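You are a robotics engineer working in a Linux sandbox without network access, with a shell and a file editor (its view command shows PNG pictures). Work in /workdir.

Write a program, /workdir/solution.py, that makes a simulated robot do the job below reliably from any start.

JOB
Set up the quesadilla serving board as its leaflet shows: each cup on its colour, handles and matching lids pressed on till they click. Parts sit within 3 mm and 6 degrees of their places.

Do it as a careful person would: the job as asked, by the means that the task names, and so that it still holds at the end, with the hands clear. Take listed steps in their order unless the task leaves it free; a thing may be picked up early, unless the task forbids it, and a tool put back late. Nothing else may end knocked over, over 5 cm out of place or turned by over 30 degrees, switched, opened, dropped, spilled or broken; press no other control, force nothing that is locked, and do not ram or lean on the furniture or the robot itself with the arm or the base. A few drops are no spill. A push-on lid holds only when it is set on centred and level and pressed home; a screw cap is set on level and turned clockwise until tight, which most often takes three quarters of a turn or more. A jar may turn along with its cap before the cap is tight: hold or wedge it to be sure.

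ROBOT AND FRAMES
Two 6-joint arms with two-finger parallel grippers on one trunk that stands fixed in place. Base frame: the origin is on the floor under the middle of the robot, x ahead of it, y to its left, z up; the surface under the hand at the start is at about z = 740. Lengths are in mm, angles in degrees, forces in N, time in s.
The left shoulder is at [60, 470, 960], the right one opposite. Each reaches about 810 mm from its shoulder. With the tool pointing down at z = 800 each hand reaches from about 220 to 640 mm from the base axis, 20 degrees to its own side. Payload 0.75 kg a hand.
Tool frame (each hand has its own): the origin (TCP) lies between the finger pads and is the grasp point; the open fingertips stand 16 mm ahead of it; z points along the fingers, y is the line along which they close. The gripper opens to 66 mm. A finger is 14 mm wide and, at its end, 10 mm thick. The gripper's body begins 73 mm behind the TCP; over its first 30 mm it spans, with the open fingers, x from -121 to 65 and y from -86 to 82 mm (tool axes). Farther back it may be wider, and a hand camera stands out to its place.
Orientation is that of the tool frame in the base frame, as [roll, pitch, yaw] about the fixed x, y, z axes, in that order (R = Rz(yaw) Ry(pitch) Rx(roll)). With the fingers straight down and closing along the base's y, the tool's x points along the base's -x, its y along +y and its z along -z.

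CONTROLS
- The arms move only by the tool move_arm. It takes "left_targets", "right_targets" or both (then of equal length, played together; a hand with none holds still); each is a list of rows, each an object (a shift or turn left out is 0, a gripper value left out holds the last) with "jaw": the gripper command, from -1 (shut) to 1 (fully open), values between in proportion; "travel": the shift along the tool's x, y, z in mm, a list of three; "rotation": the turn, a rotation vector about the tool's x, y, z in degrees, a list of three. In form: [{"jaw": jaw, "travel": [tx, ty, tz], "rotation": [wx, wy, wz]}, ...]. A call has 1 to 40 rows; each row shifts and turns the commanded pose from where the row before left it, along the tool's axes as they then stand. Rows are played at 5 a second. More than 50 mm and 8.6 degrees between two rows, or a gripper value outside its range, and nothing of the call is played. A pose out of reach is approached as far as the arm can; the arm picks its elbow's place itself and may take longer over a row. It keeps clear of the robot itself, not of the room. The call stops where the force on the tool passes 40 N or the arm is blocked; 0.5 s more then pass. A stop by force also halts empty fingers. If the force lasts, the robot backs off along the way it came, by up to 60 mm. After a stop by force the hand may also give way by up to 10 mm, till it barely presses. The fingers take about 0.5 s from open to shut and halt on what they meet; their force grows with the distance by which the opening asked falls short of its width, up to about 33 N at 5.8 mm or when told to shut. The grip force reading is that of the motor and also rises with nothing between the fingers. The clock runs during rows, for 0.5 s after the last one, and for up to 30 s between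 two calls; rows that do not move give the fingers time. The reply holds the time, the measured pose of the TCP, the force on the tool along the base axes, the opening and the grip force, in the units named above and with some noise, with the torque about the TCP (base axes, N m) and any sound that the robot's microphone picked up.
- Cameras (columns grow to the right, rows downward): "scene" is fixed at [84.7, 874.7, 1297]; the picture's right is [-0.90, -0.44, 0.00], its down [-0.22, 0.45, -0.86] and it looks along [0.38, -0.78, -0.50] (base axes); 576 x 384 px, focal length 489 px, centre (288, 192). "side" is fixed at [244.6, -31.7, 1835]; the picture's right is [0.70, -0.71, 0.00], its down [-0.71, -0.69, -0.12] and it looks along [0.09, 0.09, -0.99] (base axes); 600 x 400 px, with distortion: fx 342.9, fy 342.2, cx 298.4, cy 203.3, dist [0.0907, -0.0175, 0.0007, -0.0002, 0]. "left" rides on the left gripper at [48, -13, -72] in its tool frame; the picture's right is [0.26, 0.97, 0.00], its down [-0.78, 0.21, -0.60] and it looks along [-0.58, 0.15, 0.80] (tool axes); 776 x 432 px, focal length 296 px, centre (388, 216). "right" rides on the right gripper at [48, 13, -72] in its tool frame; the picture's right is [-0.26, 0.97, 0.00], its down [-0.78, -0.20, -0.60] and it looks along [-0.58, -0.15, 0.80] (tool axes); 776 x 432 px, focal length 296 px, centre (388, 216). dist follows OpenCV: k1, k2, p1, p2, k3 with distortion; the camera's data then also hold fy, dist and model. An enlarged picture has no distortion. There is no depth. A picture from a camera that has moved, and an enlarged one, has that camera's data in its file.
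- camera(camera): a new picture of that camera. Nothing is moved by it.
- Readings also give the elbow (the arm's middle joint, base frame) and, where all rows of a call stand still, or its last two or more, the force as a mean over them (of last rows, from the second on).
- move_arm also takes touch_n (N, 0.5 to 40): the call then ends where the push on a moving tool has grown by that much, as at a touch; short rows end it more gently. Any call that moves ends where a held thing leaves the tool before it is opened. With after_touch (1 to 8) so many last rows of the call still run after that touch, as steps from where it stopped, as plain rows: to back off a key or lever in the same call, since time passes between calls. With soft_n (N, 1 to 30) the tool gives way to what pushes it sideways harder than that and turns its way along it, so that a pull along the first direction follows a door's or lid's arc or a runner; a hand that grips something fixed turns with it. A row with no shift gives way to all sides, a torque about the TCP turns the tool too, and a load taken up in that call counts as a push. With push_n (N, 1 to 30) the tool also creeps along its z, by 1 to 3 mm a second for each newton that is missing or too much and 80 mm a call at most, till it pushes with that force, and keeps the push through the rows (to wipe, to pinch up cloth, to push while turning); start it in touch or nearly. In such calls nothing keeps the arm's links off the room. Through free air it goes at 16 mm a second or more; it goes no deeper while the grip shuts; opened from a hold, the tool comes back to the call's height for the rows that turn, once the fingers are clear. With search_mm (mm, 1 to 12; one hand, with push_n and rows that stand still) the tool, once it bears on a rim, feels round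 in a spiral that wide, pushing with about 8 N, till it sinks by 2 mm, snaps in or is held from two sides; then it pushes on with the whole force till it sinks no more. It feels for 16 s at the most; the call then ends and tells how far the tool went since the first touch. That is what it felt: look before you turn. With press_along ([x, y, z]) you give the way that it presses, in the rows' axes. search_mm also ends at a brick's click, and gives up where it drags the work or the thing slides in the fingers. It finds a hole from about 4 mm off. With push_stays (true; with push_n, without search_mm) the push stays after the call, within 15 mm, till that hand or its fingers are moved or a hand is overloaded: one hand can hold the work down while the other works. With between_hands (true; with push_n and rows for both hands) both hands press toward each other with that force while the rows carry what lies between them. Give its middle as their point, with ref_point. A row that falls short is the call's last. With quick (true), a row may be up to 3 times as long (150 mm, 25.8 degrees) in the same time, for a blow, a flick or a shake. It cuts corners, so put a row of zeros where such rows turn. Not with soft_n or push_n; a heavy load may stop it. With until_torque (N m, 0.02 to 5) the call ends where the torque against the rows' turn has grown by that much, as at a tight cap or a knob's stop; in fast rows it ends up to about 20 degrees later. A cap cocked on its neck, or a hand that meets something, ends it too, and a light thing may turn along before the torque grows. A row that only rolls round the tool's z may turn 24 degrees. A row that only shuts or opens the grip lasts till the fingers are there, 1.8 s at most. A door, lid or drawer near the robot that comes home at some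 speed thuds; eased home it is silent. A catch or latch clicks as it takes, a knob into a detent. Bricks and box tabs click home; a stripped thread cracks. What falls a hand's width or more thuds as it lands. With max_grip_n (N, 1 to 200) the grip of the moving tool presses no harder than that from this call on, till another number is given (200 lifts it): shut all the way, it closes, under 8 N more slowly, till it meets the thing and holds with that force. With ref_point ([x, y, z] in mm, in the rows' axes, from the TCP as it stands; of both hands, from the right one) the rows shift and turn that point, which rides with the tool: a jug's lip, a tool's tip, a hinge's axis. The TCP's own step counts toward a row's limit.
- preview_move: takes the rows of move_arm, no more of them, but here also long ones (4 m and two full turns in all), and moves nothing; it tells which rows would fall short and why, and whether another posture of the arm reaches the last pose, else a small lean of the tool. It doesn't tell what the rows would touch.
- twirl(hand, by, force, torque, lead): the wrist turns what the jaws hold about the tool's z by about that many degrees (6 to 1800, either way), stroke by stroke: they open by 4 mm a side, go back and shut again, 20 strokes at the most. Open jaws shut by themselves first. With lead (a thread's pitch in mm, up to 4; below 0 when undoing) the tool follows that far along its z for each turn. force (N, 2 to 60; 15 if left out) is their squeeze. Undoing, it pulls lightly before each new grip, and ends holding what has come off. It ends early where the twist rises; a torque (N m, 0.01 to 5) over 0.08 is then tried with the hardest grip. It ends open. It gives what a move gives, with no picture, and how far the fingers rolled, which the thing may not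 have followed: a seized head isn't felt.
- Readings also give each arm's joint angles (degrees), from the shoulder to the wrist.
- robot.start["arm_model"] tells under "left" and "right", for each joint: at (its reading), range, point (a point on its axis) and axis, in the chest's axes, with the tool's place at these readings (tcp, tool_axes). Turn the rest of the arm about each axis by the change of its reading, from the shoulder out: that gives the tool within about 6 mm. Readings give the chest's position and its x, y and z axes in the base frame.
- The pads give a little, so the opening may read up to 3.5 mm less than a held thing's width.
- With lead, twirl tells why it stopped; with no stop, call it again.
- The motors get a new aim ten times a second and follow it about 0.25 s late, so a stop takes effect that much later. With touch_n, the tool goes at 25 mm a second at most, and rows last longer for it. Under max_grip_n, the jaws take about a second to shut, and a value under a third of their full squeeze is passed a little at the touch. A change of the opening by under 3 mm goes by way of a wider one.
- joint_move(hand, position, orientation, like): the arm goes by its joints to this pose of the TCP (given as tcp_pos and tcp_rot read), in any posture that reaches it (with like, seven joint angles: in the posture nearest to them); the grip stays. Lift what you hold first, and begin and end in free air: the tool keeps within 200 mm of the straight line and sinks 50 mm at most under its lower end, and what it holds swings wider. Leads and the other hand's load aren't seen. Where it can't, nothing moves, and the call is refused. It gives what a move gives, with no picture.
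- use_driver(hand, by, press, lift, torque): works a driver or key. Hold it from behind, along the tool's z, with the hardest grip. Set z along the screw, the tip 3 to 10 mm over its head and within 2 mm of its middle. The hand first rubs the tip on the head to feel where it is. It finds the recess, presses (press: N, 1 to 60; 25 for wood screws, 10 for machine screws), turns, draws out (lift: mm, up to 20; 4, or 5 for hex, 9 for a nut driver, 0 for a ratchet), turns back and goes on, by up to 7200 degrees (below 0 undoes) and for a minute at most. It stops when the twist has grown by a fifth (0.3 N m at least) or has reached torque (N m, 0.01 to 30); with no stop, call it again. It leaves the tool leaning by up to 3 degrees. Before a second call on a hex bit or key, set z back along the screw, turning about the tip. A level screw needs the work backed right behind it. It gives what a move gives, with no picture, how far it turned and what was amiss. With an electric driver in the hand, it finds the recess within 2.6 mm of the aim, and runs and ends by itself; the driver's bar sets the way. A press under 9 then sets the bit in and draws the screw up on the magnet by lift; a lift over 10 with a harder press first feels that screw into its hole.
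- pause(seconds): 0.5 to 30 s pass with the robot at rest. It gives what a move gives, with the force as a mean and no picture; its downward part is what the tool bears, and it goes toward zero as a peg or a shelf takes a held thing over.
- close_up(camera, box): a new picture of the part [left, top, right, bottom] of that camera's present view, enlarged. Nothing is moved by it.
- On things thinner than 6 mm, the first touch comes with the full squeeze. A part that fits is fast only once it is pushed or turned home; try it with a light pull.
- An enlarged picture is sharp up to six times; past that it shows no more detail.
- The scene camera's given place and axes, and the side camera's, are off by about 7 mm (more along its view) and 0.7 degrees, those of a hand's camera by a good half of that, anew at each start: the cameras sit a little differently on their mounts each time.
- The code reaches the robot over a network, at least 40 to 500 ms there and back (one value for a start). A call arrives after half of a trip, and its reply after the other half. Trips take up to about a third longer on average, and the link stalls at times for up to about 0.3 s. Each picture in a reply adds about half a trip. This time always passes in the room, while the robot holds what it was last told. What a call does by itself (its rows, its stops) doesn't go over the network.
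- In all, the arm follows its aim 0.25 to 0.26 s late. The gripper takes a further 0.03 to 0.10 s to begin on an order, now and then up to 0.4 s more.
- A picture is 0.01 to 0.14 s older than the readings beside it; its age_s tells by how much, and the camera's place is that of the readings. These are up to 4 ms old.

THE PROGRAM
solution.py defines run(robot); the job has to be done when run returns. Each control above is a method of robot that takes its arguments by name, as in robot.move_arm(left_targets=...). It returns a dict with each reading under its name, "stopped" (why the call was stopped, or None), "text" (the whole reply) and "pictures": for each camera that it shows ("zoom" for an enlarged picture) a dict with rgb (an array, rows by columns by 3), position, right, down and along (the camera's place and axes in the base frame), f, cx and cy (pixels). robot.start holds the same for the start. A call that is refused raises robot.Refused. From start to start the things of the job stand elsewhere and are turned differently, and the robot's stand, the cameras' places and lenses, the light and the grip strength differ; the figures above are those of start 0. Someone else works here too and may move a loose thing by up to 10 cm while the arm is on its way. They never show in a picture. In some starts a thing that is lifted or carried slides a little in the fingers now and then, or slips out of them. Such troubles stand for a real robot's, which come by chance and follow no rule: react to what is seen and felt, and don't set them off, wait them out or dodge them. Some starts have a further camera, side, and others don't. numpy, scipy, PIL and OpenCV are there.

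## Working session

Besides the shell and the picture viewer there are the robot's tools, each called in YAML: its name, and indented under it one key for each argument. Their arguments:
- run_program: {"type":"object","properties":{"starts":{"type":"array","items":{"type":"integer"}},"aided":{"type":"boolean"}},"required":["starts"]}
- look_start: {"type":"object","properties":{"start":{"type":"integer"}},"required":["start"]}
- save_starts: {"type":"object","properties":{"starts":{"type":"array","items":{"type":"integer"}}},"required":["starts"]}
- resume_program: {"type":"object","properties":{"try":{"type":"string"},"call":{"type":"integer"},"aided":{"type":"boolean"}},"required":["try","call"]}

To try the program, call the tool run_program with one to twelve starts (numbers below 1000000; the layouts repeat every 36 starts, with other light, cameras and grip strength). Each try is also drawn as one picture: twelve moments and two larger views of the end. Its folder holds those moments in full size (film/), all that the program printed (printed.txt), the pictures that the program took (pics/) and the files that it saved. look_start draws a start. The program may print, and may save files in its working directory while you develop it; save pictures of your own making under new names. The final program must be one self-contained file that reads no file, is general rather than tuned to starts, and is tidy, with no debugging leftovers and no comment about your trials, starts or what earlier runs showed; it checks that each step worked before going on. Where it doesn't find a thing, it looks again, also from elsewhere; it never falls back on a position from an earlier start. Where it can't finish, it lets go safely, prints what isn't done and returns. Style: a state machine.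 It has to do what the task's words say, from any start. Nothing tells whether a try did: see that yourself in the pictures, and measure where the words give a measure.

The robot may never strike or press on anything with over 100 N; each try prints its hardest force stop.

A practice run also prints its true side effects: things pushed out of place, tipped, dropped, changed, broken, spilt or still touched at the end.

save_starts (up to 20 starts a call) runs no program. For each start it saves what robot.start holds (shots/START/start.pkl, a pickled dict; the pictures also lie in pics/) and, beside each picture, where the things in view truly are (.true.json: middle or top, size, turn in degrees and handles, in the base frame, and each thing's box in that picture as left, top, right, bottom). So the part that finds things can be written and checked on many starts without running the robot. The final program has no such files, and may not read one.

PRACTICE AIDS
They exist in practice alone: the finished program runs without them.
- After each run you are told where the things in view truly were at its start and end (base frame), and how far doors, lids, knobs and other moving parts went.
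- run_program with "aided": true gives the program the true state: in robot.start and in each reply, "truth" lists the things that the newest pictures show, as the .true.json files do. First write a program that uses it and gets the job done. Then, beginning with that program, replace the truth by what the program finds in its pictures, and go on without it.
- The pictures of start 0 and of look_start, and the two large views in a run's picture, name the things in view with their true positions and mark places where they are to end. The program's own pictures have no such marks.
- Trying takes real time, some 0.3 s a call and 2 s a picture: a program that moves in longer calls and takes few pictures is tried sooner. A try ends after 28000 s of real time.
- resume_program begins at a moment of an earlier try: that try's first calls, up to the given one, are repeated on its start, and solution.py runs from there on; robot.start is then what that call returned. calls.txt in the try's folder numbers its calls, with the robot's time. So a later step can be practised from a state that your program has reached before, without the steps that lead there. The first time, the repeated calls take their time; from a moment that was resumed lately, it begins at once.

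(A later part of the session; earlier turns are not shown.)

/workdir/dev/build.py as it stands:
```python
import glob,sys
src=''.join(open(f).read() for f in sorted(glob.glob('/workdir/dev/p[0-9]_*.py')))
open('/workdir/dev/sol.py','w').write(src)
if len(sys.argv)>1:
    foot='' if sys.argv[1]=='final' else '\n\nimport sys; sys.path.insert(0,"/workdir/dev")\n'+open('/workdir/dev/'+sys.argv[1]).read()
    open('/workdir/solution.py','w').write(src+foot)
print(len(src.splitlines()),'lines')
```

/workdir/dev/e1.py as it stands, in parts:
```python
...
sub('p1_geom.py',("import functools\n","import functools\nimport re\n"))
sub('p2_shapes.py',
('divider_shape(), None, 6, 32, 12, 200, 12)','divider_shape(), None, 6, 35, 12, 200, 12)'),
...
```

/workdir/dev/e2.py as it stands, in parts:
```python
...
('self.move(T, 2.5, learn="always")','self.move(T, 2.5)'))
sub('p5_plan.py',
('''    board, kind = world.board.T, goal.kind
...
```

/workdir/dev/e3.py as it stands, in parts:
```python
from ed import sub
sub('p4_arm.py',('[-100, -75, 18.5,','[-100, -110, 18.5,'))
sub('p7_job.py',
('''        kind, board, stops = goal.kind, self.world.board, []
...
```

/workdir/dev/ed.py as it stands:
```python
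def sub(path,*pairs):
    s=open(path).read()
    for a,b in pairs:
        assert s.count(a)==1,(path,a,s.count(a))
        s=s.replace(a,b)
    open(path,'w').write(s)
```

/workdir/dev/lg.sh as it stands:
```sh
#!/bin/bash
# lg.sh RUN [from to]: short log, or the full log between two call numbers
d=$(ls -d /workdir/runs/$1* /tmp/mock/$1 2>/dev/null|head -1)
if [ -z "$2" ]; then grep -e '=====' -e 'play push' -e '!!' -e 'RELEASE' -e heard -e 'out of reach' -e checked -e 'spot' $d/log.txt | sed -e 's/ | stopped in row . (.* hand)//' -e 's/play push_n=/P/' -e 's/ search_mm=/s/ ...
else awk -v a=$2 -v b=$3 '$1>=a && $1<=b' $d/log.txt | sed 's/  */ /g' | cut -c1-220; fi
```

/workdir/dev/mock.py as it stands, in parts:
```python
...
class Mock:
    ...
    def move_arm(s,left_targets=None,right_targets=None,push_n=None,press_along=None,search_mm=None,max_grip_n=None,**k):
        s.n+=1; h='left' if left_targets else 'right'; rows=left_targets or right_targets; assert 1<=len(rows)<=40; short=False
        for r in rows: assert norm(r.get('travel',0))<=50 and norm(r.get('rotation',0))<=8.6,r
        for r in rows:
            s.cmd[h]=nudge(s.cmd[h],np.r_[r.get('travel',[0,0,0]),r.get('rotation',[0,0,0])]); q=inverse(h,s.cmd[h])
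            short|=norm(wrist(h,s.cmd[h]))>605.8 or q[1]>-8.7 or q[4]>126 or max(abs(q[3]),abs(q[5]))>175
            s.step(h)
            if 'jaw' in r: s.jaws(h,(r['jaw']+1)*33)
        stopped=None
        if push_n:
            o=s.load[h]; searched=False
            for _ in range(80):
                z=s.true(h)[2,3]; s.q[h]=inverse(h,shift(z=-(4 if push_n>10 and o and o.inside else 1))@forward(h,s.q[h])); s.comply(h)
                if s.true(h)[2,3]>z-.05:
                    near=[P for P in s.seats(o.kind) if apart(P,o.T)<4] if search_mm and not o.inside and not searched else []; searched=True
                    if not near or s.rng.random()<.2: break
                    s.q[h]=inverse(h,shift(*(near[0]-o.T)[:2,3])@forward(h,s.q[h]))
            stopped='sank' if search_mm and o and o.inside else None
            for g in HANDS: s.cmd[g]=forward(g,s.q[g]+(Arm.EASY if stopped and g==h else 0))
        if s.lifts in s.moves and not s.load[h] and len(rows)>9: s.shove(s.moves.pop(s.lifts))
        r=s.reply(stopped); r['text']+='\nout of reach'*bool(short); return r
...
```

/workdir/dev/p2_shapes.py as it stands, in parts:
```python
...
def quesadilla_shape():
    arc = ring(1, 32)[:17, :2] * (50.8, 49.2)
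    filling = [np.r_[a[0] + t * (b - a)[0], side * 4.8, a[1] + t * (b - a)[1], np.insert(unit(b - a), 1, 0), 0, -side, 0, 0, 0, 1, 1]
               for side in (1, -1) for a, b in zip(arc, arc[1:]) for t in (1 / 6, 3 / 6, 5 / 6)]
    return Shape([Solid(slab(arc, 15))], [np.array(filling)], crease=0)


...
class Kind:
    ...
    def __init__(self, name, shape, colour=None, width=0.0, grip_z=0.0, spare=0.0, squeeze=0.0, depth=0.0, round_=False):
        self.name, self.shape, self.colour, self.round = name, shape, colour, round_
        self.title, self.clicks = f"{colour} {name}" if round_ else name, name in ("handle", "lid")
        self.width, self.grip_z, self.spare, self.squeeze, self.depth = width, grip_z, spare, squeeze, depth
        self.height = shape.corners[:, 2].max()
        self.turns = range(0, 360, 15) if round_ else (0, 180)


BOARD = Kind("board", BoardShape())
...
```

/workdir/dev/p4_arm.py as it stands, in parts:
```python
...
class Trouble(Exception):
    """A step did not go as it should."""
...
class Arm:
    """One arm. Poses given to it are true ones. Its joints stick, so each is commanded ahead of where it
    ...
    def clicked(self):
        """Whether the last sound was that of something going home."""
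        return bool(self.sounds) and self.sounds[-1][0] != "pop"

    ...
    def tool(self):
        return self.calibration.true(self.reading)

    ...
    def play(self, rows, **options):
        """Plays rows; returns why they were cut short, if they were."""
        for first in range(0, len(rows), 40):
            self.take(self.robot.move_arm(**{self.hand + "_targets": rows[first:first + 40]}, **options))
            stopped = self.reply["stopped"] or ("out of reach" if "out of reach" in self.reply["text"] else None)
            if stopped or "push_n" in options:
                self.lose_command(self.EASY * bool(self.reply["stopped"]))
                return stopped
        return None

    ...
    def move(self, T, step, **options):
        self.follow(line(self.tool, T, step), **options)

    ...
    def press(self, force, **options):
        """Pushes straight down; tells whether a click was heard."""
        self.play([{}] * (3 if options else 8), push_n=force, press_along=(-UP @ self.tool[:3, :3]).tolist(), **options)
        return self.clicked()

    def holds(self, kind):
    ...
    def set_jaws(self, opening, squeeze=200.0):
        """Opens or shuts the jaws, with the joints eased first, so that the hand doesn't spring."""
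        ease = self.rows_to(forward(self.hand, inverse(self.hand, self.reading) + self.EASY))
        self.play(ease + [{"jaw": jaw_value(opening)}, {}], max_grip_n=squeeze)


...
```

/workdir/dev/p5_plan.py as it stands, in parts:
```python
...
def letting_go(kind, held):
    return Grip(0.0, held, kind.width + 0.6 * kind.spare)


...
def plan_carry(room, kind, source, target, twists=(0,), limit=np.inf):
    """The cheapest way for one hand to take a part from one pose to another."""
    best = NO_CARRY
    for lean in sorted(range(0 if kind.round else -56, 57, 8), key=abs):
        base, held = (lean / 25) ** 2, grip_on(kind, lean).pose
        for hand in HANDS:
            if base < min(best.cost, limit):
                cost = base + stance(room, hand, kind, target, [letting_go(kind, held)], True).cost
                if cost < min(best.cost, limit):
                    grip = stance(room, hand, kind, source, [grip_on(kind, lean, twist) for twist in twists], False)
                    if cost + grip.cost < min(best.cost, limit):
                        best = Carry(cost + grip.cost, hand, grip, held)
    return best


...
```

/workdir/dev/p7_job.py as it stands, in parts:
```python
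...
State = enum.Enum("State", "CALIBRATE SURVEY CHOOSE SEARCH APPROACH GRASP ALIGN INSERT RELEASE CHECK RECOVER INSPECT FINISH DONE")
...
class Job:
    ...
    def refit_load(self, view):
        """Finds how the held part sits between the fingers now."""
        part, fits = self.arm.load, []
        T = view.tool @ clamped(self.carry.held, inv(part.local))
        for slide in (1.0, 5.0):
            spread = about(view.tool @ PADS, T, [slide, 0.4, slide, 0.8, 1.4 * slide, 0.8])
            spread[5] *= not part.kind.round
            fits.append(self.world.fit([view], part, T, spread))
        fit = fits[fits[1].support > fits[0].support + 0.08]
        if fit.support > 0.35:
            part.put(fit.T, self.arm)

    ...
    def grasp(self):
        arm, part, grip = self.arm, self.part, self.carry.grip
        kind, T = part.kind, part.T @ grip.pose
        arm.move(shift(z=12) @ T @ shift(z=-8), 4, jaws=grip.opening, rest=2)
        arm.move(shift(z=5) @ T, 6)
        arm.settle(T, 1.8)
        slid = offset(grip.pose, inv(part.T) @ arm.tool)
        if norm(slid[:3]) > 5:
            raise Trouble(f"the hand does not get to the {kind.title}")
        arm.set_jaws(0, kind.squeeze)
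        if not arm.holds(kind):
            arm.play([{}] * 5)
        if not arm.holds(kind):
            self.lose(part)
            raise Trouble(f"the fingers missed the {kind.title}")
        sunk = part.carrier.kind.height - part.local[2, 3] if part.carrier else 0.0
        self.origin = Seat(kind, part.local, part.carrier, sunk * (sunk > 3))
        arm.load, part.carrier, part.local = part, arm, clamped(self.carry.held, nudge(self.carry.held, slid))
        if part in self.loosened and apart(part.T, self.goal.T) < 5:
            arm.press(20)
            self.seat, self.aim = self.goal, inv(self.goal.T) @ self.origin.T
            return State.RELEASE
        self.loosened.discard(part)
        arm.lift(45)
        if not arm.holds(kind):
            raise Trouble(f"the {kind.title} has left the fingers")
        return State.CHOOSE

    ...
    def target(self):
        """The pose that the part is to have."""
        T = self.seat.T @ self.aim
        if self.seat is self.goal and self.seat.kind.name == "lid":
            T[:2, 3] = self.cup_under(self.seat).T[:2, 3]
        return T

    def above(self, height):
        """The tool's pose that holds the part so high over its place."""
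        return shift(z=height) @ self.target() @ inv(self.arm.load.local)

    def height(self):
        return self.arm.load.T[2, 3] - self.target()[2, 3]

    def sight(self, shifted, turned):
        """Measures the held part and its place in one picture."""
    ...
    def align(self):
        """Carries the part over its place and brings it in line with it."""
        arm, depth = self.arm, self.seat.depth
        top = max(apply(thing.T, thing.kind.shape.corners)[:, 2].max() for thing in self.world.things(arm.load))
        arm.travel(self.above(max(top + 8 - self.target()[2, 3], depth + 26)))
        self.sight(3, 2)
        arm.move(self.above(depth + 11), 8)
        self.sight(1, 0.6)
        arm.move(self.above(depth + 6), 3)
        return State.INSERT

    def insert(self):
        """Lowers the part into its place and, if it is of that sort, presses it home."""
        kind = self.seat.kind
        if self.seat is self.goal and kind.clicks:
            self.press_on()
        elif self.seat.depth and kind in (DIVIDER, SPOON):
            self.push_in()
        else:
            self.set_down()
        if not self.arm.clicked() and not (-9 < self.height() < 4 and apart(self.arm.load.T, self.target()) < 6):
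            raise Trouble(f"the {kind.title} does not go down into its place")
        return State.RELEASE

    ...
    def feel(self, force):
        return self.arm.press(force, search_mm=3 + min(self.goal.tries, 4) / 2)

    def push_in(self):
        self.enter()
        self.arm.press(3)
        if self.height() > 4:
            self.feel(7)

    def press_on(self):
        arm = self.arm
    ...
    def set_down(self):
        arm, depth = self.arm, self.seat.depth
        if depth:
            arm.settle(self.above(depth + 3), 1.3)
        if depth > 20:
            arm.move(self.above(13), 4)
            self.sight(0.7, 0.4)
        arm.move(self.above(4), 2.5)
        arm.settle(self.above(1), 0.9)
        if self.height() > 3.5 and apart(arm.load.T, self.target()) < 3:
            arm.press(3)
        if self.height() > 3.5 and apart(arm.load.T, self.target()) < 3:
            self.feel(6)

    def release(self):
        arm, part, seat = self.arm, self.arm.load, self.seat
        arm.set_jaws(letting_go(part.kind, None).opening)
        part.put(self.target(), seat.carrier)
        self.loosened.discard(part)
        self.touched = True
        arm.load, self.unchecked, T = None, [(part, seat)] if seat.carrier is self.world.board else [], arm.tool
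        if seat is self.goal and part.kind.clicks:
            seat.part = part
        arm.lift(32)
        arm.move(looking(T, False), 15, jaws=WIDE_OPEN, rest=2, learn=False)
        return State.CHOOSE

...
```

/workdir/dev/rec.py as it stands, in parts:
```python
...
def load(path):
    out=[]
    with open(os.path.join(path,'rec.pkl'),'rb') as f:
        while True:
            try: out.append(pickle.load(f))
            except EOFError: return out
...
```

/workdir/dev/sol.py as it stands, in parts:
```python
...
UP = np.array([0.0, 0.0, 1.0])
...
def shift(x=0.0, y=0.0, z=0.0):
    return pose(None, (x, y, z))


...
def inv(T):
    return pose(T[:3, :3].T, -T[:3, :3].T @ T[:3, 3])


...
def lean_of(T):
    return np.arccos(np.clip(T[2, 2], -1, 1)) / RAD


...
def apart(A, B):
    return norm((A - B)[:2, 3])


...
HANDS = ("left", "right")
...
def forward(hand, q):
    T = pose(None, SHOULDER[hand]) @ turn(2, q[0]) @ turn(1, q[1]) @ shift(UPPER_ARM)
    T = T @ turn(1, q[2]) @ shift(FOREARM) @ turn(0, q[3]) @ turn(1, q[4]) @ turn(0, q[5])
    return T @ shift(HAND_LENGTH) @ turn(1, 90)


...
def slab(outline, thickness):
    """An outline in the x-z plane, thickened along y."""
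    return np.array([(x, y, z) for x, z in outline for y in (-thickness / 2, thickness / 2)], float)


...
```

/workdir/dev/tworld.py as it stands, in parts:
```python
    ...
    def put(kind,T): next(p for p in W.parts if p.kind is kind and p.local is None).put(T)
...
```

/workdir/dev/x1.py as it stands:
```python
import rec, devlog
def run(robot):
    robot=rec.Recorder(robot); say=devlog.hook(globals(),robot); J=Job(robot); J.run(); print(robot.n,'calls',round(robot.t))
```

```bash
cd /workdir/dev; python - <<'EOF'
from ed import sub
sub('p2_shapes.py',
('(50.8, 49.2)','(51.5, 50)'),('side * 4.8, a[1]','side * 4.7, a[1]'),('slab(arc, 15)','slab(arc, 14.8)'),
('''        self.turns = range(0, 360, 15) if round_ else (0, 180)
''','''        self.turns = range(0, 360, 15) if round_ else (0, 180)
        self.leans = sorted(range(0 if round_ or name == "spoon" else -56, 57, 8), key=abs)
'''))
sub('p5_plan.py',('sorted(range(0 if kind.round else -56, 57, 8), key=abs)','kind.leans'))
sub('p4_arm.py',
('''        self.play([{}] * (3 if options else 8), push_n=force, press_along=(-UP @ self.tool[:3, :3]).tolist(), **options)
        return self.clicked()
''','''        down = -UP @ self.tool[:3, :3]
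        if not self.play([{}] * (3 if options else 8), push_n=force, press_along=down.tolist(), **options) and force > 5:
            self.play([{"travel": (1.5 * down).tolist()}] * 5, touch_n=0.5)
        return self.clicked()
'''),
('''            if stopped or "push_n" in options:''','''            if stopped or "push_n" in options or "touch_n" in options:'''))
sub('p7_job.py',
('''        fit = fits[fits[1].support > fits[0].support + 0.08]
''','''        fit = fits[fits[1].support > max(fits[0].support + 0.1, 0.5)]
'''),
('''            arm.press(20)
            self.seat, self.aim = self.goal, inv(self.goal.T) @ self.origin.T
            return State.RELEASE
        self.loosened.discard(part)
''','''            arm.move(shift(z=5) @ arm.tool, 2.5, learn=False)
            if arm.press(20) or not arm.sounds:
                self.seat, self.aim = self.goal, inv(self.goal.T) @ self.origin.T
                return State.RELEASE
'''),
('''        arm.set_jaws(letting_go(part.kind, None).opening)
        part.put(self.target(), seat.carrier)
        self.loosened.discard(part)
''','''        if part in self.loosened:
            self.loosened.remove(part)
            arm.sounds = []
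        arm.set_jaws(letting_go(part.kind, None).opening)
        part.put(self.target(), seat.carrier)
'''),
('''        self.sight(1, 0.6)
        arm.move(self.above(depth + 6), 3)
''','''        self.sight(1, 0.6)
        if self.height() > depth + 22:
            raise Trouble(f"something holds up the {arm.load.kind.title}")
        arm.move(self.above(depth + 6), 3)
'''),
('''        if not self.arm.clicked() and not (-9 < self.height() < 4 and apart(self.arm.load.T, self.target()) < 6):
''','''        T = self.arm.load.T
        if not self.arm.clicked() and not (-9 < self.height() < 4 and apart(T, self.target()) < 6 and lean_of(T) < 9):
'''),
('''            self.feel(7)
''','''            self.feel(7)
            self.sight(1, 0.6)
'''),
('''        if depth > 20:
            arm.move(self.above(13), 4)
            self.sight(0.7, 0.4)
        arm.move(self.above(4), 2.5)
''','''        arm.move(self.above(4), 3)
'''))
sub('mock.py',("        if s.lifts in s.moves","        if 'touch_n' in k:\n            stopped='touch'\n            for g in HANDS: s.cmd[g]=forward(g,s.q[g]+(Arm.EASY if g==h else 0))\n        if s.lifts in s.moves"))
EOF
cat tworld.py | head -50
```

```text
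import sys,time; sys.path.insert(0,'/workdir/dev')
from sol import *; import data, sol as S
np.set_printoptions(suppress=True,precision=1,linewidth=200)
def world(s):
    T=data.truth(s); b=[t for t in T if 'board' in t['name']][0]; W=World()
    W.board.put(flat(*b['centre'][:2],764,b['yaw']))
    d=np.array([t['centre'][:2]+[t['yaw']] for t in T if t['name']=='divider']).mean(0)
    W.rack.put(flat(d[0],d[1],740,d[2]))
    def put(kind,T): next(p for p in W.parts if p.kind is kind and p.local is None).put(T)
    for t in T:
        if t['name']=='toasted quesadilla': put(QUESADILLA,flat(*t['centre'][:2],t['foot_top_z'][0],t['yaw']+90))
        for n,c in (('salsa','red'),('sour','white'),('guac','green')):
            if t['name'].startswith(n): put(CUPS[c],flat(*t['centre'][:2],740))
    return W
class R: start={'text':''}|{h+k:v for h in HANDS for k,v in (('_opening',66),('_tcp_rot',[180,0,180]),('_tcp_pos',np.array([400,0,1000.])))}
if __name__=='__main__':
  for s in map(int,sys.argv[1:]):
    J=Job(R); J.world=W=world(s); [setattr(x,"carrier",W.board) for x in J.seats]; t=time.time(); out=[]
    W.missing=lambda:[]
    while True:
        due=[x for x in J.seats if not x.part and x.tries<TRIES]
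        if not due: break
        if not any(p.kind is due[0].kind and p.local is not None and p not in [x.part for x in J.seats] for p in W.parts):
            p=next(p for p in W.parts if p.kind is due[0].kind and p.local is None); p.put(W.board.T@due[0].local,W.board); due[0].part=p; continue
        try: J.choose()
        except Trouble as e: out.append(J.goal.kind.name[0]+'--'); J.goal.tries=99; continue
        c=J.carry; k=J.part.kind; A=J.part.T@c.grip.pose
        J.arm=J.arms[c.hand]; J.arm.load=J.part; J.part.carrier=J.arm; J.part.local=inv(c.held); g=J.delivery(J.seat); J.arm.load=None
        B=J.seat.T@g.pose
        a,b=(drawn_in(c.hand,shift(z=100)@P,-4) for P in (A,B)); way=swing(c.hand,a,b,30)
        tilt=max(lean_of(P@inv(c.held)) for P in way)
        out.append('%s%s%d/%.0f%s%s%s'%(k.name[0].upper(),c.hand[0],180-lean_of(c.held),c.cost,'t%.0f'%((c.grip.opening-k.width-k.spare)/.6) if c.grip.opening>k.width+k.spare else '','>' if J.seat is not J.goal else '','~%d'%tilt if tilt>1 else ''))
        J.part.put(J.seat.T,J.seat.carrier)
        if J.seat is J.goal: J.seat.part=J.part
    print(s,W.board.T[:2,3],' '.join(out),'%.0fs'%(time.time()-t),flush=True)
```

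```bash
cd /workdir/dev; python build.py x1.py; export OMP_NUM_THREADS=1; python tworld.py 0 1 2 3 4 5 6 7 8 9 > /tmp/a.txt & python tworld.py 10 11 12 13 14 15 16 17 18 19 > /tmp/b.txt; wait; cat /tmp/a.txt /tmp/b.txt
```

```text
1740 lines
0 [411. 115.] Dl0/0 Dl0/0 Dl0/0 Dl7/0 Dl0/0 Cr16/1 Cr24/4~9 Cr24/1 Sl24/2 Sl7/1 Sl0/0 Ql0/1 Ql0/1 Ql0/1 Ql32/14t36 5s
1 [389. -75.] Dl7/1> Dr16/1 Dl16/3~12 Dl16/1 Dl7/0 Dl0/0 Cr0/0 Cr24/2 Cr0/0 Sr32/3 Sr48/6 Sl40/6 Ql32/7~39 Ql16/4 Ql16/3 Ql32/6 5s
2 [381. -93.] Dl16/1> Dr7/0 Dl24/4 Dl16/2 Dl7/1 Dl7/0 Cr0/0 Cr32/3 Cr0/0 Sr32/3 Sr48/6 Sl0/0> Sr32/3 Qr32/7 Ql16/5 Ql16/3 Ql24/4 6s
3 [395. -80.] Dl7/1> Dr16/1 Dl24/3 Dl16/1 Dl7/1 Dl7/0 Cr0/0 Cr16/1 Cr0/0 Sr32/2 Sr40/5 Sl0/0> Sr32/3 Qr32/5 Ql16/5 Ql24/6 Ql40/12t24 7s
4 [386. 115.] Dl0/0 Dl0/0 Dl7/0 Dl7/0 Dl0/0 Cl24/2 Cl24/1 Cr24/1 Sl16/2 Sl7/1 Sl0/0 Ql0/1 Ql0/1 Ql24/5 Ql24/11t24~7 4s
5 [398.  77.] Dl0/0 Dl0/0 Dl0/0 Dl0/0 Dl0/0 Cr7/0 Cr24/1 Cr24/1 Sl32/3 Sl16/1 Sl7/1 Ql0/1 Ql0/1 Ql0/1 Ql16/3 3s
6 [412.  18.] Dl7/1 Dl0/0 Dl0/0 Dl0/0 Dl0/0 Cr16/1 Cr0/0 Cr7/1 Sl24/2> Sr7/0 Sl32/4 Sl24/2 Ql0/2 Ql16/3 Ql40/7 Qr24/3> Ql0/1 5s
7 [388. 127.] Dl0/0 Dl0/0 Dl0/0 Dl0/0 Dl0/0 Cr16/0 Cr32/3 Cl24/2 Sl16/1 Sl7/0 Sl0/0 Ql0/1 Ql0/1 Ql0/1 Ql16/5 3s
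8 [424.  83.] Dl0/0 Dl0/0 Dl0/0 Dl0/0 Dl0/0 Cr7/0 Cl40/5 Cr24/2 Sl32/3 Sl24/1 Sl7/1 Ql0/1 Ql0/2 Ql7/2 Ql32/14t36~22 4s
9 [425.  54.] Dl7/0 Dl0/0 Dl0/0 Dl0/0 Dl0/0 Cr7/0 Cr48/8 Cr24/1 Sl40/5 Sl24/2 Sl16/1 Ql0/1 Ql7/3 Ql16/3 Ql48/12t36> Ql0/2 4s
10 [399. -68.] Dl32/5~19 Dl24/3 Dl16/1 Dl7/0 Dl0/0 Cr0/0 Cr24/1 Cr0/0 Sr32/2 Sr40/5 Sl40/6 Ql32/6 Ql16/4 Ql16/3 Ql24/5 6s
11 [379.  26.] Dl0/0 Dl0/0 Dl0/0 Dl0/0 Dl0/0 Cr32/3 Cr7/0 Cr7/1 Sl32/4 Sl24/2 Sl16/1 Ql0/1 Ql16/3 Ql16/8t12~2 Ql24/9t24 6s
12 [388. -94.] Dl16/1> Dr7/0 Dl24/4~13 Dl16/2 Dl16/1 Dl7/0 Cr0/0 Cr0/0 Cr0/0 Sr32/3 Sr48/7 Sl0/0> Sr32/4 Ql40/8 Ql24/6 Qr40/14t36 Ql40/18t48 12s
13 [392.  23.] Dl7/0 Dl0/0 Dl0/0 Dl0/0 Dl0/0 Cr24/1 Cr16/1 Cr7/0 Sl32/5~2 Sl32/3 Sl24/2 Ql0/1 Ql0/1 Ql24/9t12 Ql32/11t24 4s
14 [396.  14.] Dl16/1> Dr7/0 Dl16/1> Dr7/0 Dl16/3 Dl16/1 Dl7/0 Cr32/3 Cr16/1 Cr16/2 Sl0/0 Sl0/0 Sl0/0 Ql7/0> Qr0/1 Ql24/6 Ql16/4 Ql7/3 8s
15 [404.  29.] Dl7/0 Dl0/0 Dl0/0 Dl0/0 Dl0/0 Cr24/2 Cr7/0 Cr16/1 Sl40/5 Sl32/3 Sl24/2 Ql0/2 Ql16/4 Ql32/11t24 Ql40/15t36 8s
16 [387.  12.] Dl7/0 Dl0/0 Dl0/0 Dl0/0 Dl0/0 Cr7/1 Cr0/0 Cr0/0 Sl40/5 Sl32/3 Sl24/2 Ql0/2 Ql0/1 Ql0/1 Ql24/4 3s
17 [376.  32.] Dl0/0 Dl0/0 Dl0/0 Dl0/0 Dl0/0 Cr0/0 Cr7/0 Cr16/0 Sl32/4 Sl24/2 Sl16/1 Ql0/1 Ql0/1 Ql16/4 Ql32/8 3s
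18 [389. -28.] Dl16/2 Dl7/1 Dl7/0 Dl0/0 Dl0/0 Cr0/0 Cr7/0 Cr7/0 Sr40/6 Sl40/5 Sl32/3 Ql16/3 Ql24/5 Ql32/10t24 Qr40/14t36 8s
19 [ 434. -129.] Dl24/4>~17 Dr7/0 Dl24/4> Dr7/0 Dl24/4> Dr7/0 Dl24/4 Dl16/3~12 Cr24/1 Cr0/0 Cr0/0 Sr24/2 Sr40/4 Sl0/0> Sr24/2 Qr32/5 Qr40/8 Ql32/8~43 Ql24/6 9s
```

run_program:
  starts: [1,9]

```text
start 1: the program ran to its end; ended at 1319 s after 728 calls; force stops 0; side effects: none; picture: runs/018_start1/film.png
truly, at the start (base frame, mm): serving board middle [389.0, -75.0, 757.0], turned -86.0 degrees; divider middle [367.0, 263.0, 769.0], turned -83.0 degrees; divider middle [371.0, 233.0, 769.0], turned -83.0 degrees; divider middle [374.0, 204.0, 769.0], turned -83.0 degrees; divider middle [378.0, 174.0, 769.0], turned -83.0 degrees; divider middle [381.0, 144.0, 769.0], turned -83.0 degrees; dip spoon middle [289.0, 244.0, 786.0], turned -83.0 degrees; dip spoon middle [295.0, 194.0, 786.0], turned -83.0 degrees; dip spoon middle [301.0, 144.0, 786.0], turned -83.0 degrees; toasted quesadilla middle [465.0, 224.0, 766.0], turned 0.0 degrees; toasted quesadilla middle [591.0, 87.0, 766.0], turned 87.0 degrees; toasted quesadilla middle [556.0, 182.0, 770.0], turned -93.0 degrees; toasted quesadilla middle [554.0, 148.0, 770.0], turned -93.0 degrees; salsa cup middle [466.0, -403.0, 757.0], turned -32.0 degrees; sour cream cup middle [591.0, -103.0, 757.0], turned 26.0 degrees; guacamole cup middle [453.0, -311.0, 757.0], turned -36.0 degrees
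truly, at the end (base frame, mm): serving board middle [390.0, -75.0, 757.0], turned -86.0 degrees; divider middle [390.0, -79.0, 775.0], turned -85.0 degrees; divider middle [387.0, -51.0, 775.0], turned 95.0 degrees; divider middle [385.0, -21.0, 775.0], turned 94.0 degrees; divider middle [383.0, 7.0, 775.0], turned -86.0 degrees; divider middle [381.0, 36.0, 775.0], turned -86.0 degrees; dip spoon middle [335.0, -185.0, 790.0], turned 95.0 degrees; dip spoon middle [397.0, -180.0, 790.0], turned -81.0 degrees; dip spoon middle [461.0, -174.0, 790.0], turned -86.0 degrees; toasted quesadilla middle [388.0, -64.0, 790.0], turned -85.0 degrees; toasted quesadilla middle [380.0, 22.0, 790.0], turned 95.0 degrees; toasted quesadilla middle [385.0, -36.0, 790.0], turned -85.0 degrees; toasted quesadilla middle [382.0, -8.0, 790.0], turned -86.0 degrees; salsa cup middle [332.0, -134.0, 772.0], turned 3.0 degrees; sour cream cup middle [393.0, -129.0, 772.0], turned 46.0 degrees; guacamole cup middle [457.0, -123.0, 772.0], turned -15.0 degrees
275 INSERT: the divider does not go down into its place
327 APPROACH: the white cup is not where it was
575 APPROACH: the quesadilla is not where it was
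643 GRASP: the hand does not get to the quesadilla
685 GRASP: the hand does not get to the quesadilla
728 728 calls 994

start 9: the program ran to its end; ended at 1289 s after 757 calls; force stops 0; side effects: none; picture: runs/018_start9/film.png
truly, at the start (base frame, mm): serving board middle [425.0, 54.0, 757.0], turned -90.0 degrees; divider middle [424.0, 418.0, 769.0], turned -91.0 degrees; divider middle [423.0, 388.0, 769.0], turned -91.0 degrees; divider middle [423.0, 358.0, 769.0], turned -91.0 degrees; divider middle [423.0, 328.0, 769.0], turned -91.0 degrees; divider middle [422.0, 298.0, 769.0], turned -91.0 degrees; dip spoon middle [344.0, 409.0, 786.0], turned -91.0 degrees; dip spoon middle [343.0, 359.0, 786.0], turned -91.0 degrees; dip spoon middle [342.0, 309.0, 786.0], turned -91.0 degrees; toasted quesadilla middle [504.0, 329.0, 766.0], turned 176.0 degrees; toasted quesadilla middle [664.0, 73.0, 766.0], turned 102.0 degrees; toasted quesadilla middle [616.0, 294.0, 770.0], turned -95.0 degrees; toasted quesadilla middle [614.0, 260.0, 770.0], turned -95.0 degrees; salsa cup middle [474.0, -155.0, 757.0], turned 87.0 degrees; sour cream cup middle [723.0, -178.0, 757.0], turned 117.0 degrees; guacamole cup middle [393.0, -208.0, 757.0], turned 129.0 degrees
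truly, at the end (base frame, mm): serving board middle [425.0, 55.0, 757.0], turned -90.0 degrees; divider middle [425.0, 79.0, 775.0], turned -90.0 degrees; divider middle [425.0, 109.0, 775.0], turned -89.0 degrees; divider middle [424.0, 138.0, 775.0], turned -89.0 degrees; divider middle [424.0, 167.0, 775.0], turned -89.0 degrees; divider middle [425.0, 51.0, 775.0], turned -89.0 degrees; dip spoon middle [488.0, -50.0, 790.0], turned -85.0 degrees; dip spoon middle [363.0, -51.0, 790.0], turned -84.0 degrees; dip spoon middle [426.0, -51.0, 790.0], turned -89.0 degrees; toasted quesadilla middle [425.0, 65.0, 790.0], turned -89.0 degrees; toasted quesadilla middle [422.0, 151.0, 790.0], turned 91.0 degrees; toasted quesadilla middle [425.0, 94.0, 790.0], turned -90.0 degrees; toasted quesadilla middle [424.0, 123.0, 790.0], turned -89.0 degrees; salsa cup middle [363.0, 1.0, 772.0], turned 128.0 degrees; sour cream cup middle [425.0, 2.0, 772.0], turned 103.0 degrees; guacamole cup middle [488.0, 2.0, 772.0], turned 68.0 degrees
337 INSERT: the red cup does not go down into its place
401 INSERT: the green cup does not go down into its place
530 INSERT: the spoon does not go down into its place
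757 757 calls 1030
```

```bash
cd /workdir/dev; bash lg.sh 018_start1 | cut -c1-150
```

```text
52 spot rack 0.76(370,207,-82) 0.52(366,236,-82) 0.47(349,180,-172) 0.20(537,179,177) 0.20(247,190,97)
52 spot handle 0.89(591,-5,42) 0.82(687,-256,29) 0.76(596,-1,42) 0.53(702,-247,30) 0.52(687,-256,29) 0.45(552,194,-4) 0.29(616,17,42)
52 spot red cup 0.88(467,-400,0) 0.77(466,-400,0) 0.62(466,-400,0) 0.29(620,-422,0) 0.29(623,-422,0) 0.28(620,-422,0) 0.23(623,-422,0)
52 spot white cup 0.72(589,-98,0) 0.38(339,-466,0) 0.19(659,107,0) 0.19(671,6,0) 0.15(550,-587,0) 0.14(476,-576,0) 0.13(560,-584,0)
52 spot green cup 0.65(453,-308,0) 0.47(452,-307,0) 0.35(350,-331,0) 0.24(357,-328,0) 0.21(346,-330,0) 0.19(348,-333,0) 0.13(346,-330,0)
52 spot red lid 0.90(627,-426,0) 0.75(627,-426,0) 0.73(627,-426,0) 0.70(627,-426,0) 0.63(627,-426,0)
52 spot white lid 0.89(338,-473,0) 0.23(420,-532,0) 0.22(327,-595,0) 0.20(469,-594,0) 0.20(562,-605,0) 0.18(674,97,0) 0.17(552,-606,0)
52 spot green lid 0.91(349,-326,0) 0.78(349,-326,0) 0.72(349,-326,0) 0.70(349,-326,0) 0.66(349,-326,0) 0.32(349,-326,0)
52 spot quesadilla 0.73(461,228,90) 0.63(553,185,-2) 0.61(554,149,-4) 0.51(461,233,89) 0.51(586,91,-1) 0.44(606,89,173) 0.43(528,152,-6)
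59 spot quesadilla 0.51(589,91,-2) 0.35(607,90,-1) 0.31(566,92,175) 0.25(677,-34,139) 0.23(682,-49,127) 0.16(688,65,144)
59 ===== handle from [ 688.0 -256.7 739.2] to [-143.0 0.0] right cost 3.1 lean 32 open 32
81 P14s3.0 [373.7 70.8 808.0] op 12.8 F [-2.3 -4.8 0.9] went [0.7, 0.0, -0.8] | heard: snap: sank
81 -- RELEASE height 1.1 off [1.2 0.5]
86 checked handle [ 0.5 0.0 0.3 -0.0 0.0 -0.1] ok
86 ===== handle from [591.2 -5.6 740.3] to [143.0 0.0] right cost 5.3 lean 40 open 32
106 P14s3.0 [ 402.0 -214.5 804.9] op 12.8 F [-5.0 -2.7 -2.3] went [-0.3, -0.2, -9.1] | heard: snap: sank
106 -- RELEASE height 0.1 off [-0.5 0.6]
111 checked handle [ 0.2 -0.0 0.2 0.0 0.0 -0.1] ok
111 ===== divider from [362.7 266.5 746.0] to [-83.0 0.0] RELAY left cost 0.5 lean 8 open 18
134 P3 [385.3 7.6 808.0] op 4.7 F [-0.3 0.3 6.7] 
135 P7s3.0 [382.4 10.8 796.0] op 4.7 F [ 0.4 -1.1 5.0] went [-2.9, 3.0, -12.3]: sank
136 -- RELEASE height -0.7 off [ 1.4 -0.8]
141 checked divider [ 0.1 -0.4 -0.5 -0.0 -0.0 -0.2] -
141 ===== divider from [380.0 10.4 751.8] to [4.0 0.0] right cost 0.5 lean 16 open 18
164 P3 [389.2 -75.2 798.2] op 4.9 F [-1.5 1.6 11.3] 
164 -- RELEASE height -0.7 off [0.6 0.2]
169 checked divider [-0.5 -0.0 -1.3 0.0 -0.0 0.2] ok
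169 ===== divider from [366.7 236.5 745.8] to [-25.0 0.0] left cost 2.6 lean 24 open 18
193 P3 [378.0 -48.2 794.7] op 4.9 F [0.0 0.4 7.9] 
193 -- RELEASE height -0.3 off [ 0.1 -0.6]
198 checked divider [-0.2 0.2 -0.4 -0.0 -0.0 -0.1] ok
198 ===== divider from [368.8 208.0 745.4] to [-54.0 0.0] left cost 1.0 lean 16 open 18
219 P3 [378.4 -20.5 806.7] op 4.8 F [ 2.3 -5.1 5.4] 
220 P7s3.0 [377.4 -17.8 794.7] op 4.8 F [-2.4 5.6 0.9] went [-0.9, 2.6, -12.0]: sank
221 -- RELEASE height -0.8 off [0.6 0.4]
226 checked divider [-0.3 -0.4 -0.9 -0.0 -0.0 -0.3] ok
226 ===== divider from [373.5 178.1 745.6] to [-83.0 0.0] left cost 0.2 lean 8 open 18
246 P3 [382.5 10.3 795.8] op 4.6 F [-1.7 2.5 10.8] 
246 -- RELEASE height -1.1 off [ 0.1 -0.7]
251 checked divider [-0.3 -0.2 -1.4 -0.0 0.0 -0.0] ok
251 ===== divider from [377.8 148.2 745.4] to [-112.0 0.0] left cost 0.0 lean 0 open 18
272 P3 [383.7 36.2 807.1] op 4.5 F [-4.3 3.5 6.1] 
273 P7s3.0 [383.2 39.2 805.4] op 4.5 F [-9.5 11.9 7.0] went [-0.6, 3.3, -1.4]
275 !! INSERT: the divider does not go down into its place
288 P3 [381.9 39.5 794.8] op 4.5 F [-1.5 1.6 10.6] 
288 -- RELEASE height -1.4 off [ 0.2 -0.4]
293 checked divider [-0.3 -0.1 -1.6 -0.0 0.0 -0.2] ok
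293 ===== red cup from [ 467.0 -400.0 739.8] to [ 54.0 -63.0] right cost 0.0 lean 0 open 66
318 -- RELEASE height 0.2 off [0.7 0.1]
323 checked red cup [ 0.6 0.1 -0.9 -0.1 -0.3 135.0] ok
323 ===== white cup from [589.5 -98.8 740.0] to [54.0 0.0] right cost 1.9 lean 24 open 66
327 !! APPROACH: the white cup is not where it was
336 spot white cup 0.70(565,-181,0) 0.22(753,140,0) 0.21(765,-61,0) 0.21(737,30,0) 0.20(671,0,0) 0.20(756,-104,0) 0.17(748,100,0)
336 ===== white cup from [ 565.3 -181.6 739.5] to [54.0 0.0] right cost 0.4 lean 8 open 66
354 -- RELEASE height 1.2 off [-0.5 -0.3]
359 checked white cup [ 0.2 -0.4 -0.0 0.4 -0.0 135.0] ok
359 ===== green cup from [ 453.2 -308.8 738.8] to [54.0 63.0] right cost 0.0 lean 0 open 66
377 -- RELEASE height 1.9 off [0.4 0.2]
382 checked green cup [ -0.0 -0.2 -1.2 -0.0 0.3 120.0] ok
382 ===== red lid from [ 627.6 -426.3 739.2] to [ 54.0 -63.0] right cost 0.1 lean 8 open 34
400 P14s3.0 [ 332.7 -126.5 812.7] op 16.1 F [-2.3 -2.5 4.5] went [0.2, 0.7, -0.4] | heard: snap: sank
400 -- RELEASE height 0.0 off [2.4 3.4]
405 checked red lid [ -0.1 1.1 0.1 -0.0 -0.0 135.0] ok
405 ===== green lid from [ 350.0 -326.6 739.6] to [54.0 63.0] right cost 0.2 lean 0 open 34
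427 P14s3.0 [ 458.2 -117.1 810.9] op 16.2 F [-1.1 -2.6 5.8] went [0.3, 0.0, -1.2] | heard: snap: sank
427 -- RELEASE height -0.2 off [0.8 1.2]
432 checked green lid [ -0.6 0.4 -0.0 -0.0 0.0 120.0] ok
432 ===== white lid from [ 338.1 -473.7 739.8] to [54.0 0.0] right cost 0.4 lean 0 open 34
452 P14s3.0 [ 395.0 -121.3 812.5] op 16.4 F [-1.9 -1.8 0.7] went [-0.2, -0.6, -0.9] | heard: snap: sank
452 -- RELEASE height 1.0 off [0.2 1.1]
457 checked white lid [ -0.1 -0.4 0.3 0.0 -0.0 135.0] ok
457 ===== spoon from [296.8 147.4 743.2] to [105.0 63.0] right cost 2.6 lean 32 open 21
477 P3 [ 460.1 -172.4 803.0] op 6.3 F [ 0.0 -1.7 9.2] 
477 -- RELEASE height -4.2 off [1.4 0.5]
486 checked spoon [-0.1 -0.3 -0.1 -0.2 -1.0 -0.4] ok
486 ===== spoon from [288.0 196.9 745.0] to [105.0 0.0] right cost 5.8 lean 48 open 21
504 P3 [ 395.4 -181.2 814.4] op 6.2 F [-0.1 -0.5 3.0] 
505 P7s3.0 [ 394.4 -178.3 800.3] op 6.2 F [-0.4 1.9 5.3] went [-1.0, 2.8, -1.7]
507 -- RELEASE height -1.5 off [-0.8 2.6]
516 checked spoon [-0.1 -0.2 -0.4 -0.8 -2.3 1.8] ok
516 ===== spoon from [281.1 245.8 745.0] to [105.0 -63.0] left cost 6.0 lean 40 open 21
537 P3 [ 331.4 -180.1 804.1] op 6.5 F [-7.2 13.1 8.2] 
537 -- RELEASE height -1.5 off [-0.4 -1.2]
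546 checked spoon [ 0.2 -0.7 -0.1 -0.7 -1.0 -1.3] ok
546 ===== quesadilla from [461.5 228.7 740.9] to [-10.5 0.0] left cost 5.5 lean 24 open 25
566 -- RELEASE height -0.7 off [0.0 0.5]
573 checked quesadilla [-0.2 -0.9 0.0 -0.1 0.0 0.5] ok
573 ===== quesadilla from [553.5 185.8 742.7] to [-39.5 0.0] left cost 4.6 lean 16 open 25
575 !! APPROACH: the quesadilla is not where it was
584 spot quesadilla 0.58(555,186,-3) 0.37(534,187,0) 0.36(558,184,-1) 0.26(528,188,168) 0.26(682,-38,128) 0.24(704,90,133) 0.16(490,200,155)
584 ===== quesadilla from [555.4 186.9 740.7] to [-39.5 0.0] left cost 4.6 lean 16 open 25
603 -- RELEASE height -2.9 off [0.1 0.5]
610 checked quesadilla [-0.8 0.2 -0.4 0.3 -0.0 1.0] ok
610 ===== quesadilla from [554.3 149.9 741.4] to [-68.5 0.0] left cost 2.5 lean 8 open 25
628 -- RELEASE height 1.3 off [0.0 0.3]
635 checked quesadilla [-1.4 0.4 -0.5 0.1 -0.0 0.8] ok
635 ===== quesadilla from [589.8 91.2 740.8] to [-97.5 0.0] left cost 5.7 lean 24 open 25
643 !! GRASP: the hand does not get to the quesadilla
647 ===== quesadilla from [592.3 91.7 738.8] to [-97.5 0.0] left cost 5.9 lean 24 open 25
668 -- RELEASE height 1.2 off [0.1 0.3]
675 checked quesadilla [-2.4 0.4 -0.4 -0.2 0.0 1.4] NOT OK
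675 ===== quesadilla from [375.8 25.3 763.8] to [-97.5 0.0] left cost 4.8 lean 0 open 25
685 !! GRASP: the hand does not get to the quesadilla
689 ===== quesadilla from [375.8 23.9 763.6] to [-97.5 0.0] left cost 6.6 lean 8 open 25
709 -- RELEASE height 0.1 off [-0.4 0.4]
716 checked quesadilla [ 1.7 -0.0 0.0 0.0 -0.0 0.0] ok
723 checked spoon [ 0.3 -0.7 -0.1 -2.1 -0.2 1.2] ok
723 checked spoon [-0.1 -0.1 -0.4 -1.0 -0.6 3.1] ok
723 checked spoon [-0.5 0.0 -0.1 -0.9 0.4 0.0] ok
727 checked quesadilla [-0.5 -0.9 -0.0 0.1 0.0 -0.3] ok
727 checked quesadilla [-1.6 -0.1 -0.6 0.4 0.0 -0.2] ok
727 checked quesadilla [-0.9 -0.0 -0.5 0.2 0.0 0.4] ok
727 checked quesadilla [ 2.1 -0.2 -0.2 0.1 0.0 0.8] ok
728 !! 728 calls 994
```

```bash
cd /workdir/dev; bash lg.sh 018_start9 | cut -c1-150
```

```text
52 spot rack 0.81(429,353,-91) 0.81(429,353,-91) 0.56(428,354,-91) 0.26(302,362,83) 0.18(302,349,97)
52 spot handle 0.90(636,133,21) 0.89(633,-135,94) 0.89(633,-135,94) 0.87(636,133,21) 0.60(626,129,21) 0.27(272,70,-2)
52 spot red cup 0.65(473,-160,0) 0.46(473,-160,0) 0.46(475,-164,0) 0.33(570,-317,0) 0.30(573,-319,0) 0.29(572,-318,0) 0.25(568,-316,0)
52 spot white cup 0.74(723,-187,0) 0.35(374,-301,0) 0.29(747,-401,0) 0.28(755,174,0) 0.23(769,318,0) 0.21(756,-452,0) 0.18(747,70,0)
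52 spot green cup 0.83(391,-213,0) 0.62(391,-213,0) 0.30(481,-289,0) 0.27(481,-288,0) 0.26(478,-289,0) 0.25(480,-287,0) 0.14(481,-288,0)
52 spot red lid 0.91(577,-322,0) 0.82(577,-321,0) 0.75(577,-321,0) 0.70(577,-322,0)
52 spot white lid 0.94(376,-304,0) 0.28(774,-404,0) 0.28(764,-49,0) 0.21(772,-473,0) 0.20(605,-467,0) 0.18(772,-443,0) 0.17(577,-479,0)
52 spot green lid 0.91(479,-290,0) 0.79(479,-290,0) 0.72(479,-290,0) 0.72(479,-290,0) 0.29(464,-282,0)
52 spot quesadilla 0.73(621,287,174) 0.65(510,322,85) 0.50(605,289,172) 0.48(639,286,-1) 0.47(622,248,170) 0.43(657,63,8) 0.42(607,253,0)
59 spot quesadilla 0.68(620,253,174) 0.52(630,252,-7) 0.48(666,66,10) 0.43(605,254,-3) 0.32(581,255,-179) 0.29(652,488,98) 0.29(674,72,26)
59 ===== handle from [636.7 133.5 739.2] to [-143.0 0.0] left cost 6.6 lean 32 open 39
78 P14s3.0 [436.3 192.1 800.7] op 12.7 F [ 1.4 -1.9 1.7] went [0.7, 0.4, -0.8] | heard: snap: sank
78 -- RELEASE height 0.4 off [ 0.7 -0.2]
83 checked handle [ 0.1 0.0 0.1 -0.0 -0.0 0.2] ok
83 ===== handle from [ 633.4 -135.0 739.8] to [143.0 0.0] right cost 7.6 lean 32 open 46
108 P14s3.0 [422.1 -93.6 806.5] op 13.0 F [-3.8 -4.4 5.5] went [-1.3, -4.3, -10.6] | heard: snap: sank
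108 -- RELEASE height 0.2 off [4.2 0.1]
113 checked handle [ 0.3 -0.1 0.1 0.0 -0.0 0.0] ok
113 ===== divider from [427.2 293.6 745.1] to [4.0 0.0] left cost 0.3 lean 8 open 18
136 P3 [427.6 44.4 797.7] op 4.8 F [-0.4 -0.5 8.1] 
136 -- RELEASE height 0.1 off [ 0.3 -0.6]
141 checked divider [-0.7 -0.0 -1.5 -0.0 0.0 -0.0] ok
141 ===== divider from [431.0 412.9 745.1] to [-25.0 0.0] left cost 0.0 lean 0 open 18
162 P3 [429.7 73.3 798.9] op 4.7 F [-1.6 1.1 8.6] 
162 -- RELEASE height 0.7 off [-0.1 -0.5]
167 checked divider [-0.8 -0.0 -1.6 -0.0 -0.0 0.0] ok
167 ===== divider from [427.6 383.3 744.0] to [-54.0 0.0] left cost 0.0 lean 0 open 18
189 P3 [431.3 98.9 807.8] op 4.7 F [-1.3 2.6 4.4] 
190 P7s3.0 [430.4 103.2 795.7] op 4.7 F [-1.1 -1.4 3.8] went [-1.0, 4.5, -11.8]: sank
191 -- RELEASE height -1.2 off [0.3 0.3]
196 checked divider [-0.7 0.3 -1.2 -0.0 -0.0 0.1] ok
196 ===== divider from [425.4 354.3 744.3] to [-83.0 0.0] left cost 0.0 lean 0 open 18
219 P3 [431.1 131.0 800.6] op 5.0 F [-5.7 2.6 3.9] 
220 P7s3.0 [427.7 132.5 794.8] op 5.0 F [ 2.8 -1.3 3.1] went [-3.3, 1.4, -2.9]: sank
221 -- RELEASE height -1.2 off [-0.3 0.4]
226 checked divider [-0.5 0.3 -0.9 0.0 -0.0 0.3] ok
226 ===== divider from [423.6 324.8 744.4] to [-112.0 0.0] left cost 0.0 lean 0 open 18
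246 P3 [429.9 161.3 804.8] op 4.6 F [-1.1 -1.7 2.4] 
247 P7s3.0 [428.3 161.8 796.4] op 4.6 F [-3.7 1.0 9.5] went [-1.6, 0.9, -0.4]
249 -- RELEASE height -1.6 off [0.2 0.5]
254 checked divider [-0.2 0.5 -1.5 0.0 0.0 0.7] ok
254 ===== red cup from [ 473.4 -160.8 739.4] to [ 54.0 -63.0] right cost 0.1 lean 8 open 66
280 -- RELEASE height 2.0 off [2.4 3.0]
285 checked red cup [ 2.4 -1.6 2.7 -15.8 5.9 149.2] NOT OK
285 ===== red cup from [360.5 -6.3 758.9] to [ 54.0 -63.0] left cost 0.1 lean 8 open 66
308 -- RELEASE height -0.6 off [0.4 0.6]
313 checked red cup [-1.3 -3.7 -0.3 -5.5 3.3 30.0] NOT OK
313 ===== red cup from [359.0 -2.6 755.6] to [ 54.0 -63.0] right cost 0.1 lean 8 open 66
337 !! INSERT: the red cup does not go down into its place
350 -- RELEASE height 1.7 off [-0.6 -0.3]
355 checked red cup [ 0.8 0.4 -0.6 -0.3 -0.1 135.0] ok
355 ===== white cup from [ 723.1 -187.4 739.7] to [54.0 0.0] right cost 8.0 lean 48 open 66
373 -- RELEASE height 0.1 off [-0.4 -0.3]
378 checked white cup [ 0.7 1.7 -0.1 0.1 0.9 105.0] ok
378 ===== green cup from [ 391.9 -213.6 739.5] to [54.0 63.0] right cost 1.3 lean 24 open 66
401 P3 [494.2 1.1 801.5] op 50.7 F [-3.3 -4.5 3.2] 
401 !! INSERT: the green cup does not go down into its place
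417 -- RELEASE height 0.1 off [-0.1 -0.2]
422 checked green cup [ -0.2 0.2 -1.3 0.1 0.9 135.0] ok
422 ===== red lid from [ 577.9 -322.3 739.5] to [ 54.0 -63.0] right cost 0.1 lean 8 open 34
445 P14s3.0 [364.0 -2.1 809.8] op 15.6 F [-2.0 -2.1 2.5] went [-0.1, 0.2, -0.7] | heard: snap: sank
445 -- RELEASE height 0.5 off [0.9 1.6]
450 checked red lid [ -0.3 1.2 0.3 0.0 -0.0 150.0] ok
450 ===== green lid from [ 479.8 -290.9 739.4] to [54.0 63.0] right cost 1.3 lean 24 open 34
471 P14s3.0 [488.7 -3.8 811.2] op 16.5 F [-2.5 -3.1 3.1] went [1.1, 0.9, -1.0] | heard: snap: sank
471 -- RELEASE height -1.1 off [1.9 1.5]
476 checked green lid [ -0.1 0.4 -0.1 0.0 0.0 135.0] ok
476 ===== white lid from [ 376.7 -304.7 739.6] to [54.0 0.0] right cost 1.0 lean 16 open 34
498 P14s3.0 [425.2 -2.7 812.0] op 16.1 F [-1.4 -3.9 3.1] went [1.0, 1.7, -1.4] | heard: snap: sank
498 -- RELEASE height 0.9 off [1.8 2.7]
503 checked white lid [ -0.6 0.3 0.5 -0.0 0.0 150.0] ok
503 ===== spoon from [344.6 407.7 743.6] to [105.0 63.0] left cost 5.4 lean 40 open 21
528 P3 [487.1 -53.3 816.6] op 6.5 F [-3.2 2.5 3.4] 
529 P7s3.0 [487.3 -54.6 803.5] op 6.4 F [ 5.6 -3.5 5.1] went [0.4, -0.4, -12.2]: sank
530 !! INSERT: the spoon does not go down into its place
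543 P3 [488.0 -51.4 819.4] op 6.1 F [-0.2 1.4 6.1] 
544 P7s3.5 [487.2 -53.0 803.5] op 6.1 F [-2.7 2.6 3.2] went [-0.6, -1.4, -16.0]: sank
545 -- RELEASE height -3.5 off [ 0.8 -4.0]
554 checked spoon [-0.1 0.4 -0.4 0.4 0.9 1.0] ok
554 ===== spoon from [339.4 309.0 743.2] to [105.0 0.0] left cost 2.5 lean 32 open 21
573 P3 [425.0 -54.8 804.6] op 6.3 F [-2.5 2.6 7.5] 
573 -- RELEASE height -1.6 off [ 0.7 -1.5]
582 checked spoon [-0.2 0.6 -0.3 0.3 0.9 -0.4] ok
582 ===== spoon from [341.9 358.1 743.3] to [105.0 -63.0] left cost 1.2 lean 16 open 21
603 P3 [364.1 -57.6 822.1] op 6.4 F [ 2.5 -2.4 3.3] 
604 P7s3.0 [360.7 -56.0 805.4] op 6.4 F [-3.5 4.8 -0.1] went [-3.5, 2.5, -16.4]: sank
605 -- RELEASE height 1.3 off [ 1.1 -2.3]
614 checked spoon [-0.2 0.5 -0.1 0.4 0.6 1.5] ok
614 ===== quesadilla from [510.6 322.8 740.1] to [-10.5 0.0] left cost 0.5 lean 0 open 25
634 -- RELEASE height -0.8 off [ 0.3 -0.3]
641 checked quesadilla [ 1.5 0.1 -0.6 0.4 0.0 1.0] ok
641 ===== quesadilla from [621.1 287.4 742.9] to [-39.5 0.0] left cost 1.7 lean 8 open 25
661 -- RELEASE height 1.5 off [ 0.8 -0.1]
668 checked quesadilla [ 1.3 -0.8 -0.1 -0.0 0.0 -0.1] ok
668 ===== quesadilla from [620.7 253.7 741.8] to [-68.5 0.0] left cost 1.8 lean 16 open 25
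689 -- RELEASE height 1.8 off [ 0.8 -0.1]
696 checked quesadilla [ 0.8 0.2 -0.4 0.2 0.0 0.6] ok
696 ===== quesadilla from [666.8 66.4 740.2] to [-85.0 72.0] RELAY left cost 12.1 lean 48 open 47
715 -- RELEASE height 0.9 off [0.9 0.2]
722 checked quesadilla [-3.8 -0.1 -0.3 0.1 0.0 0.7] -
722 ===== quesadilla from [497.7 138.2 763.6] to [-97.5 0.0] left cost 1.4 lean 8 open 25
741 -- RELEASE height 0.7 off [-0.9 -0.6]
748 checked quesadilla [-0.9 -0.9 -0.4 0.2 0.0 0.3] ok
752 checked spoon [-0.1 0.7 -0.1 0.3 0.6 2.2] ok
752 checked spoon [-0.4 0.8 -0.3 0.8 1.1 -1.7] ok
752 checked spoon [-0.3 0.4 -0.4 2.1 0.4 2.5] ok
756 checked quesadilla [-1.5 -1.1 -0.4 0.1 -0.0 0.3] ok
756 checked quesadilla [ 1.1 0.1 -0.6 0.1 -0.0 0.4] ok
756 checked quesadilla [ 1.2 0.2 -0.3 -0.1 0.0 -0.2] ok
756 checked quesadilla [ 0.9 0.3 -0.6 0.2 0.0 0.1] ok
757 !! 757 calls 1030
```

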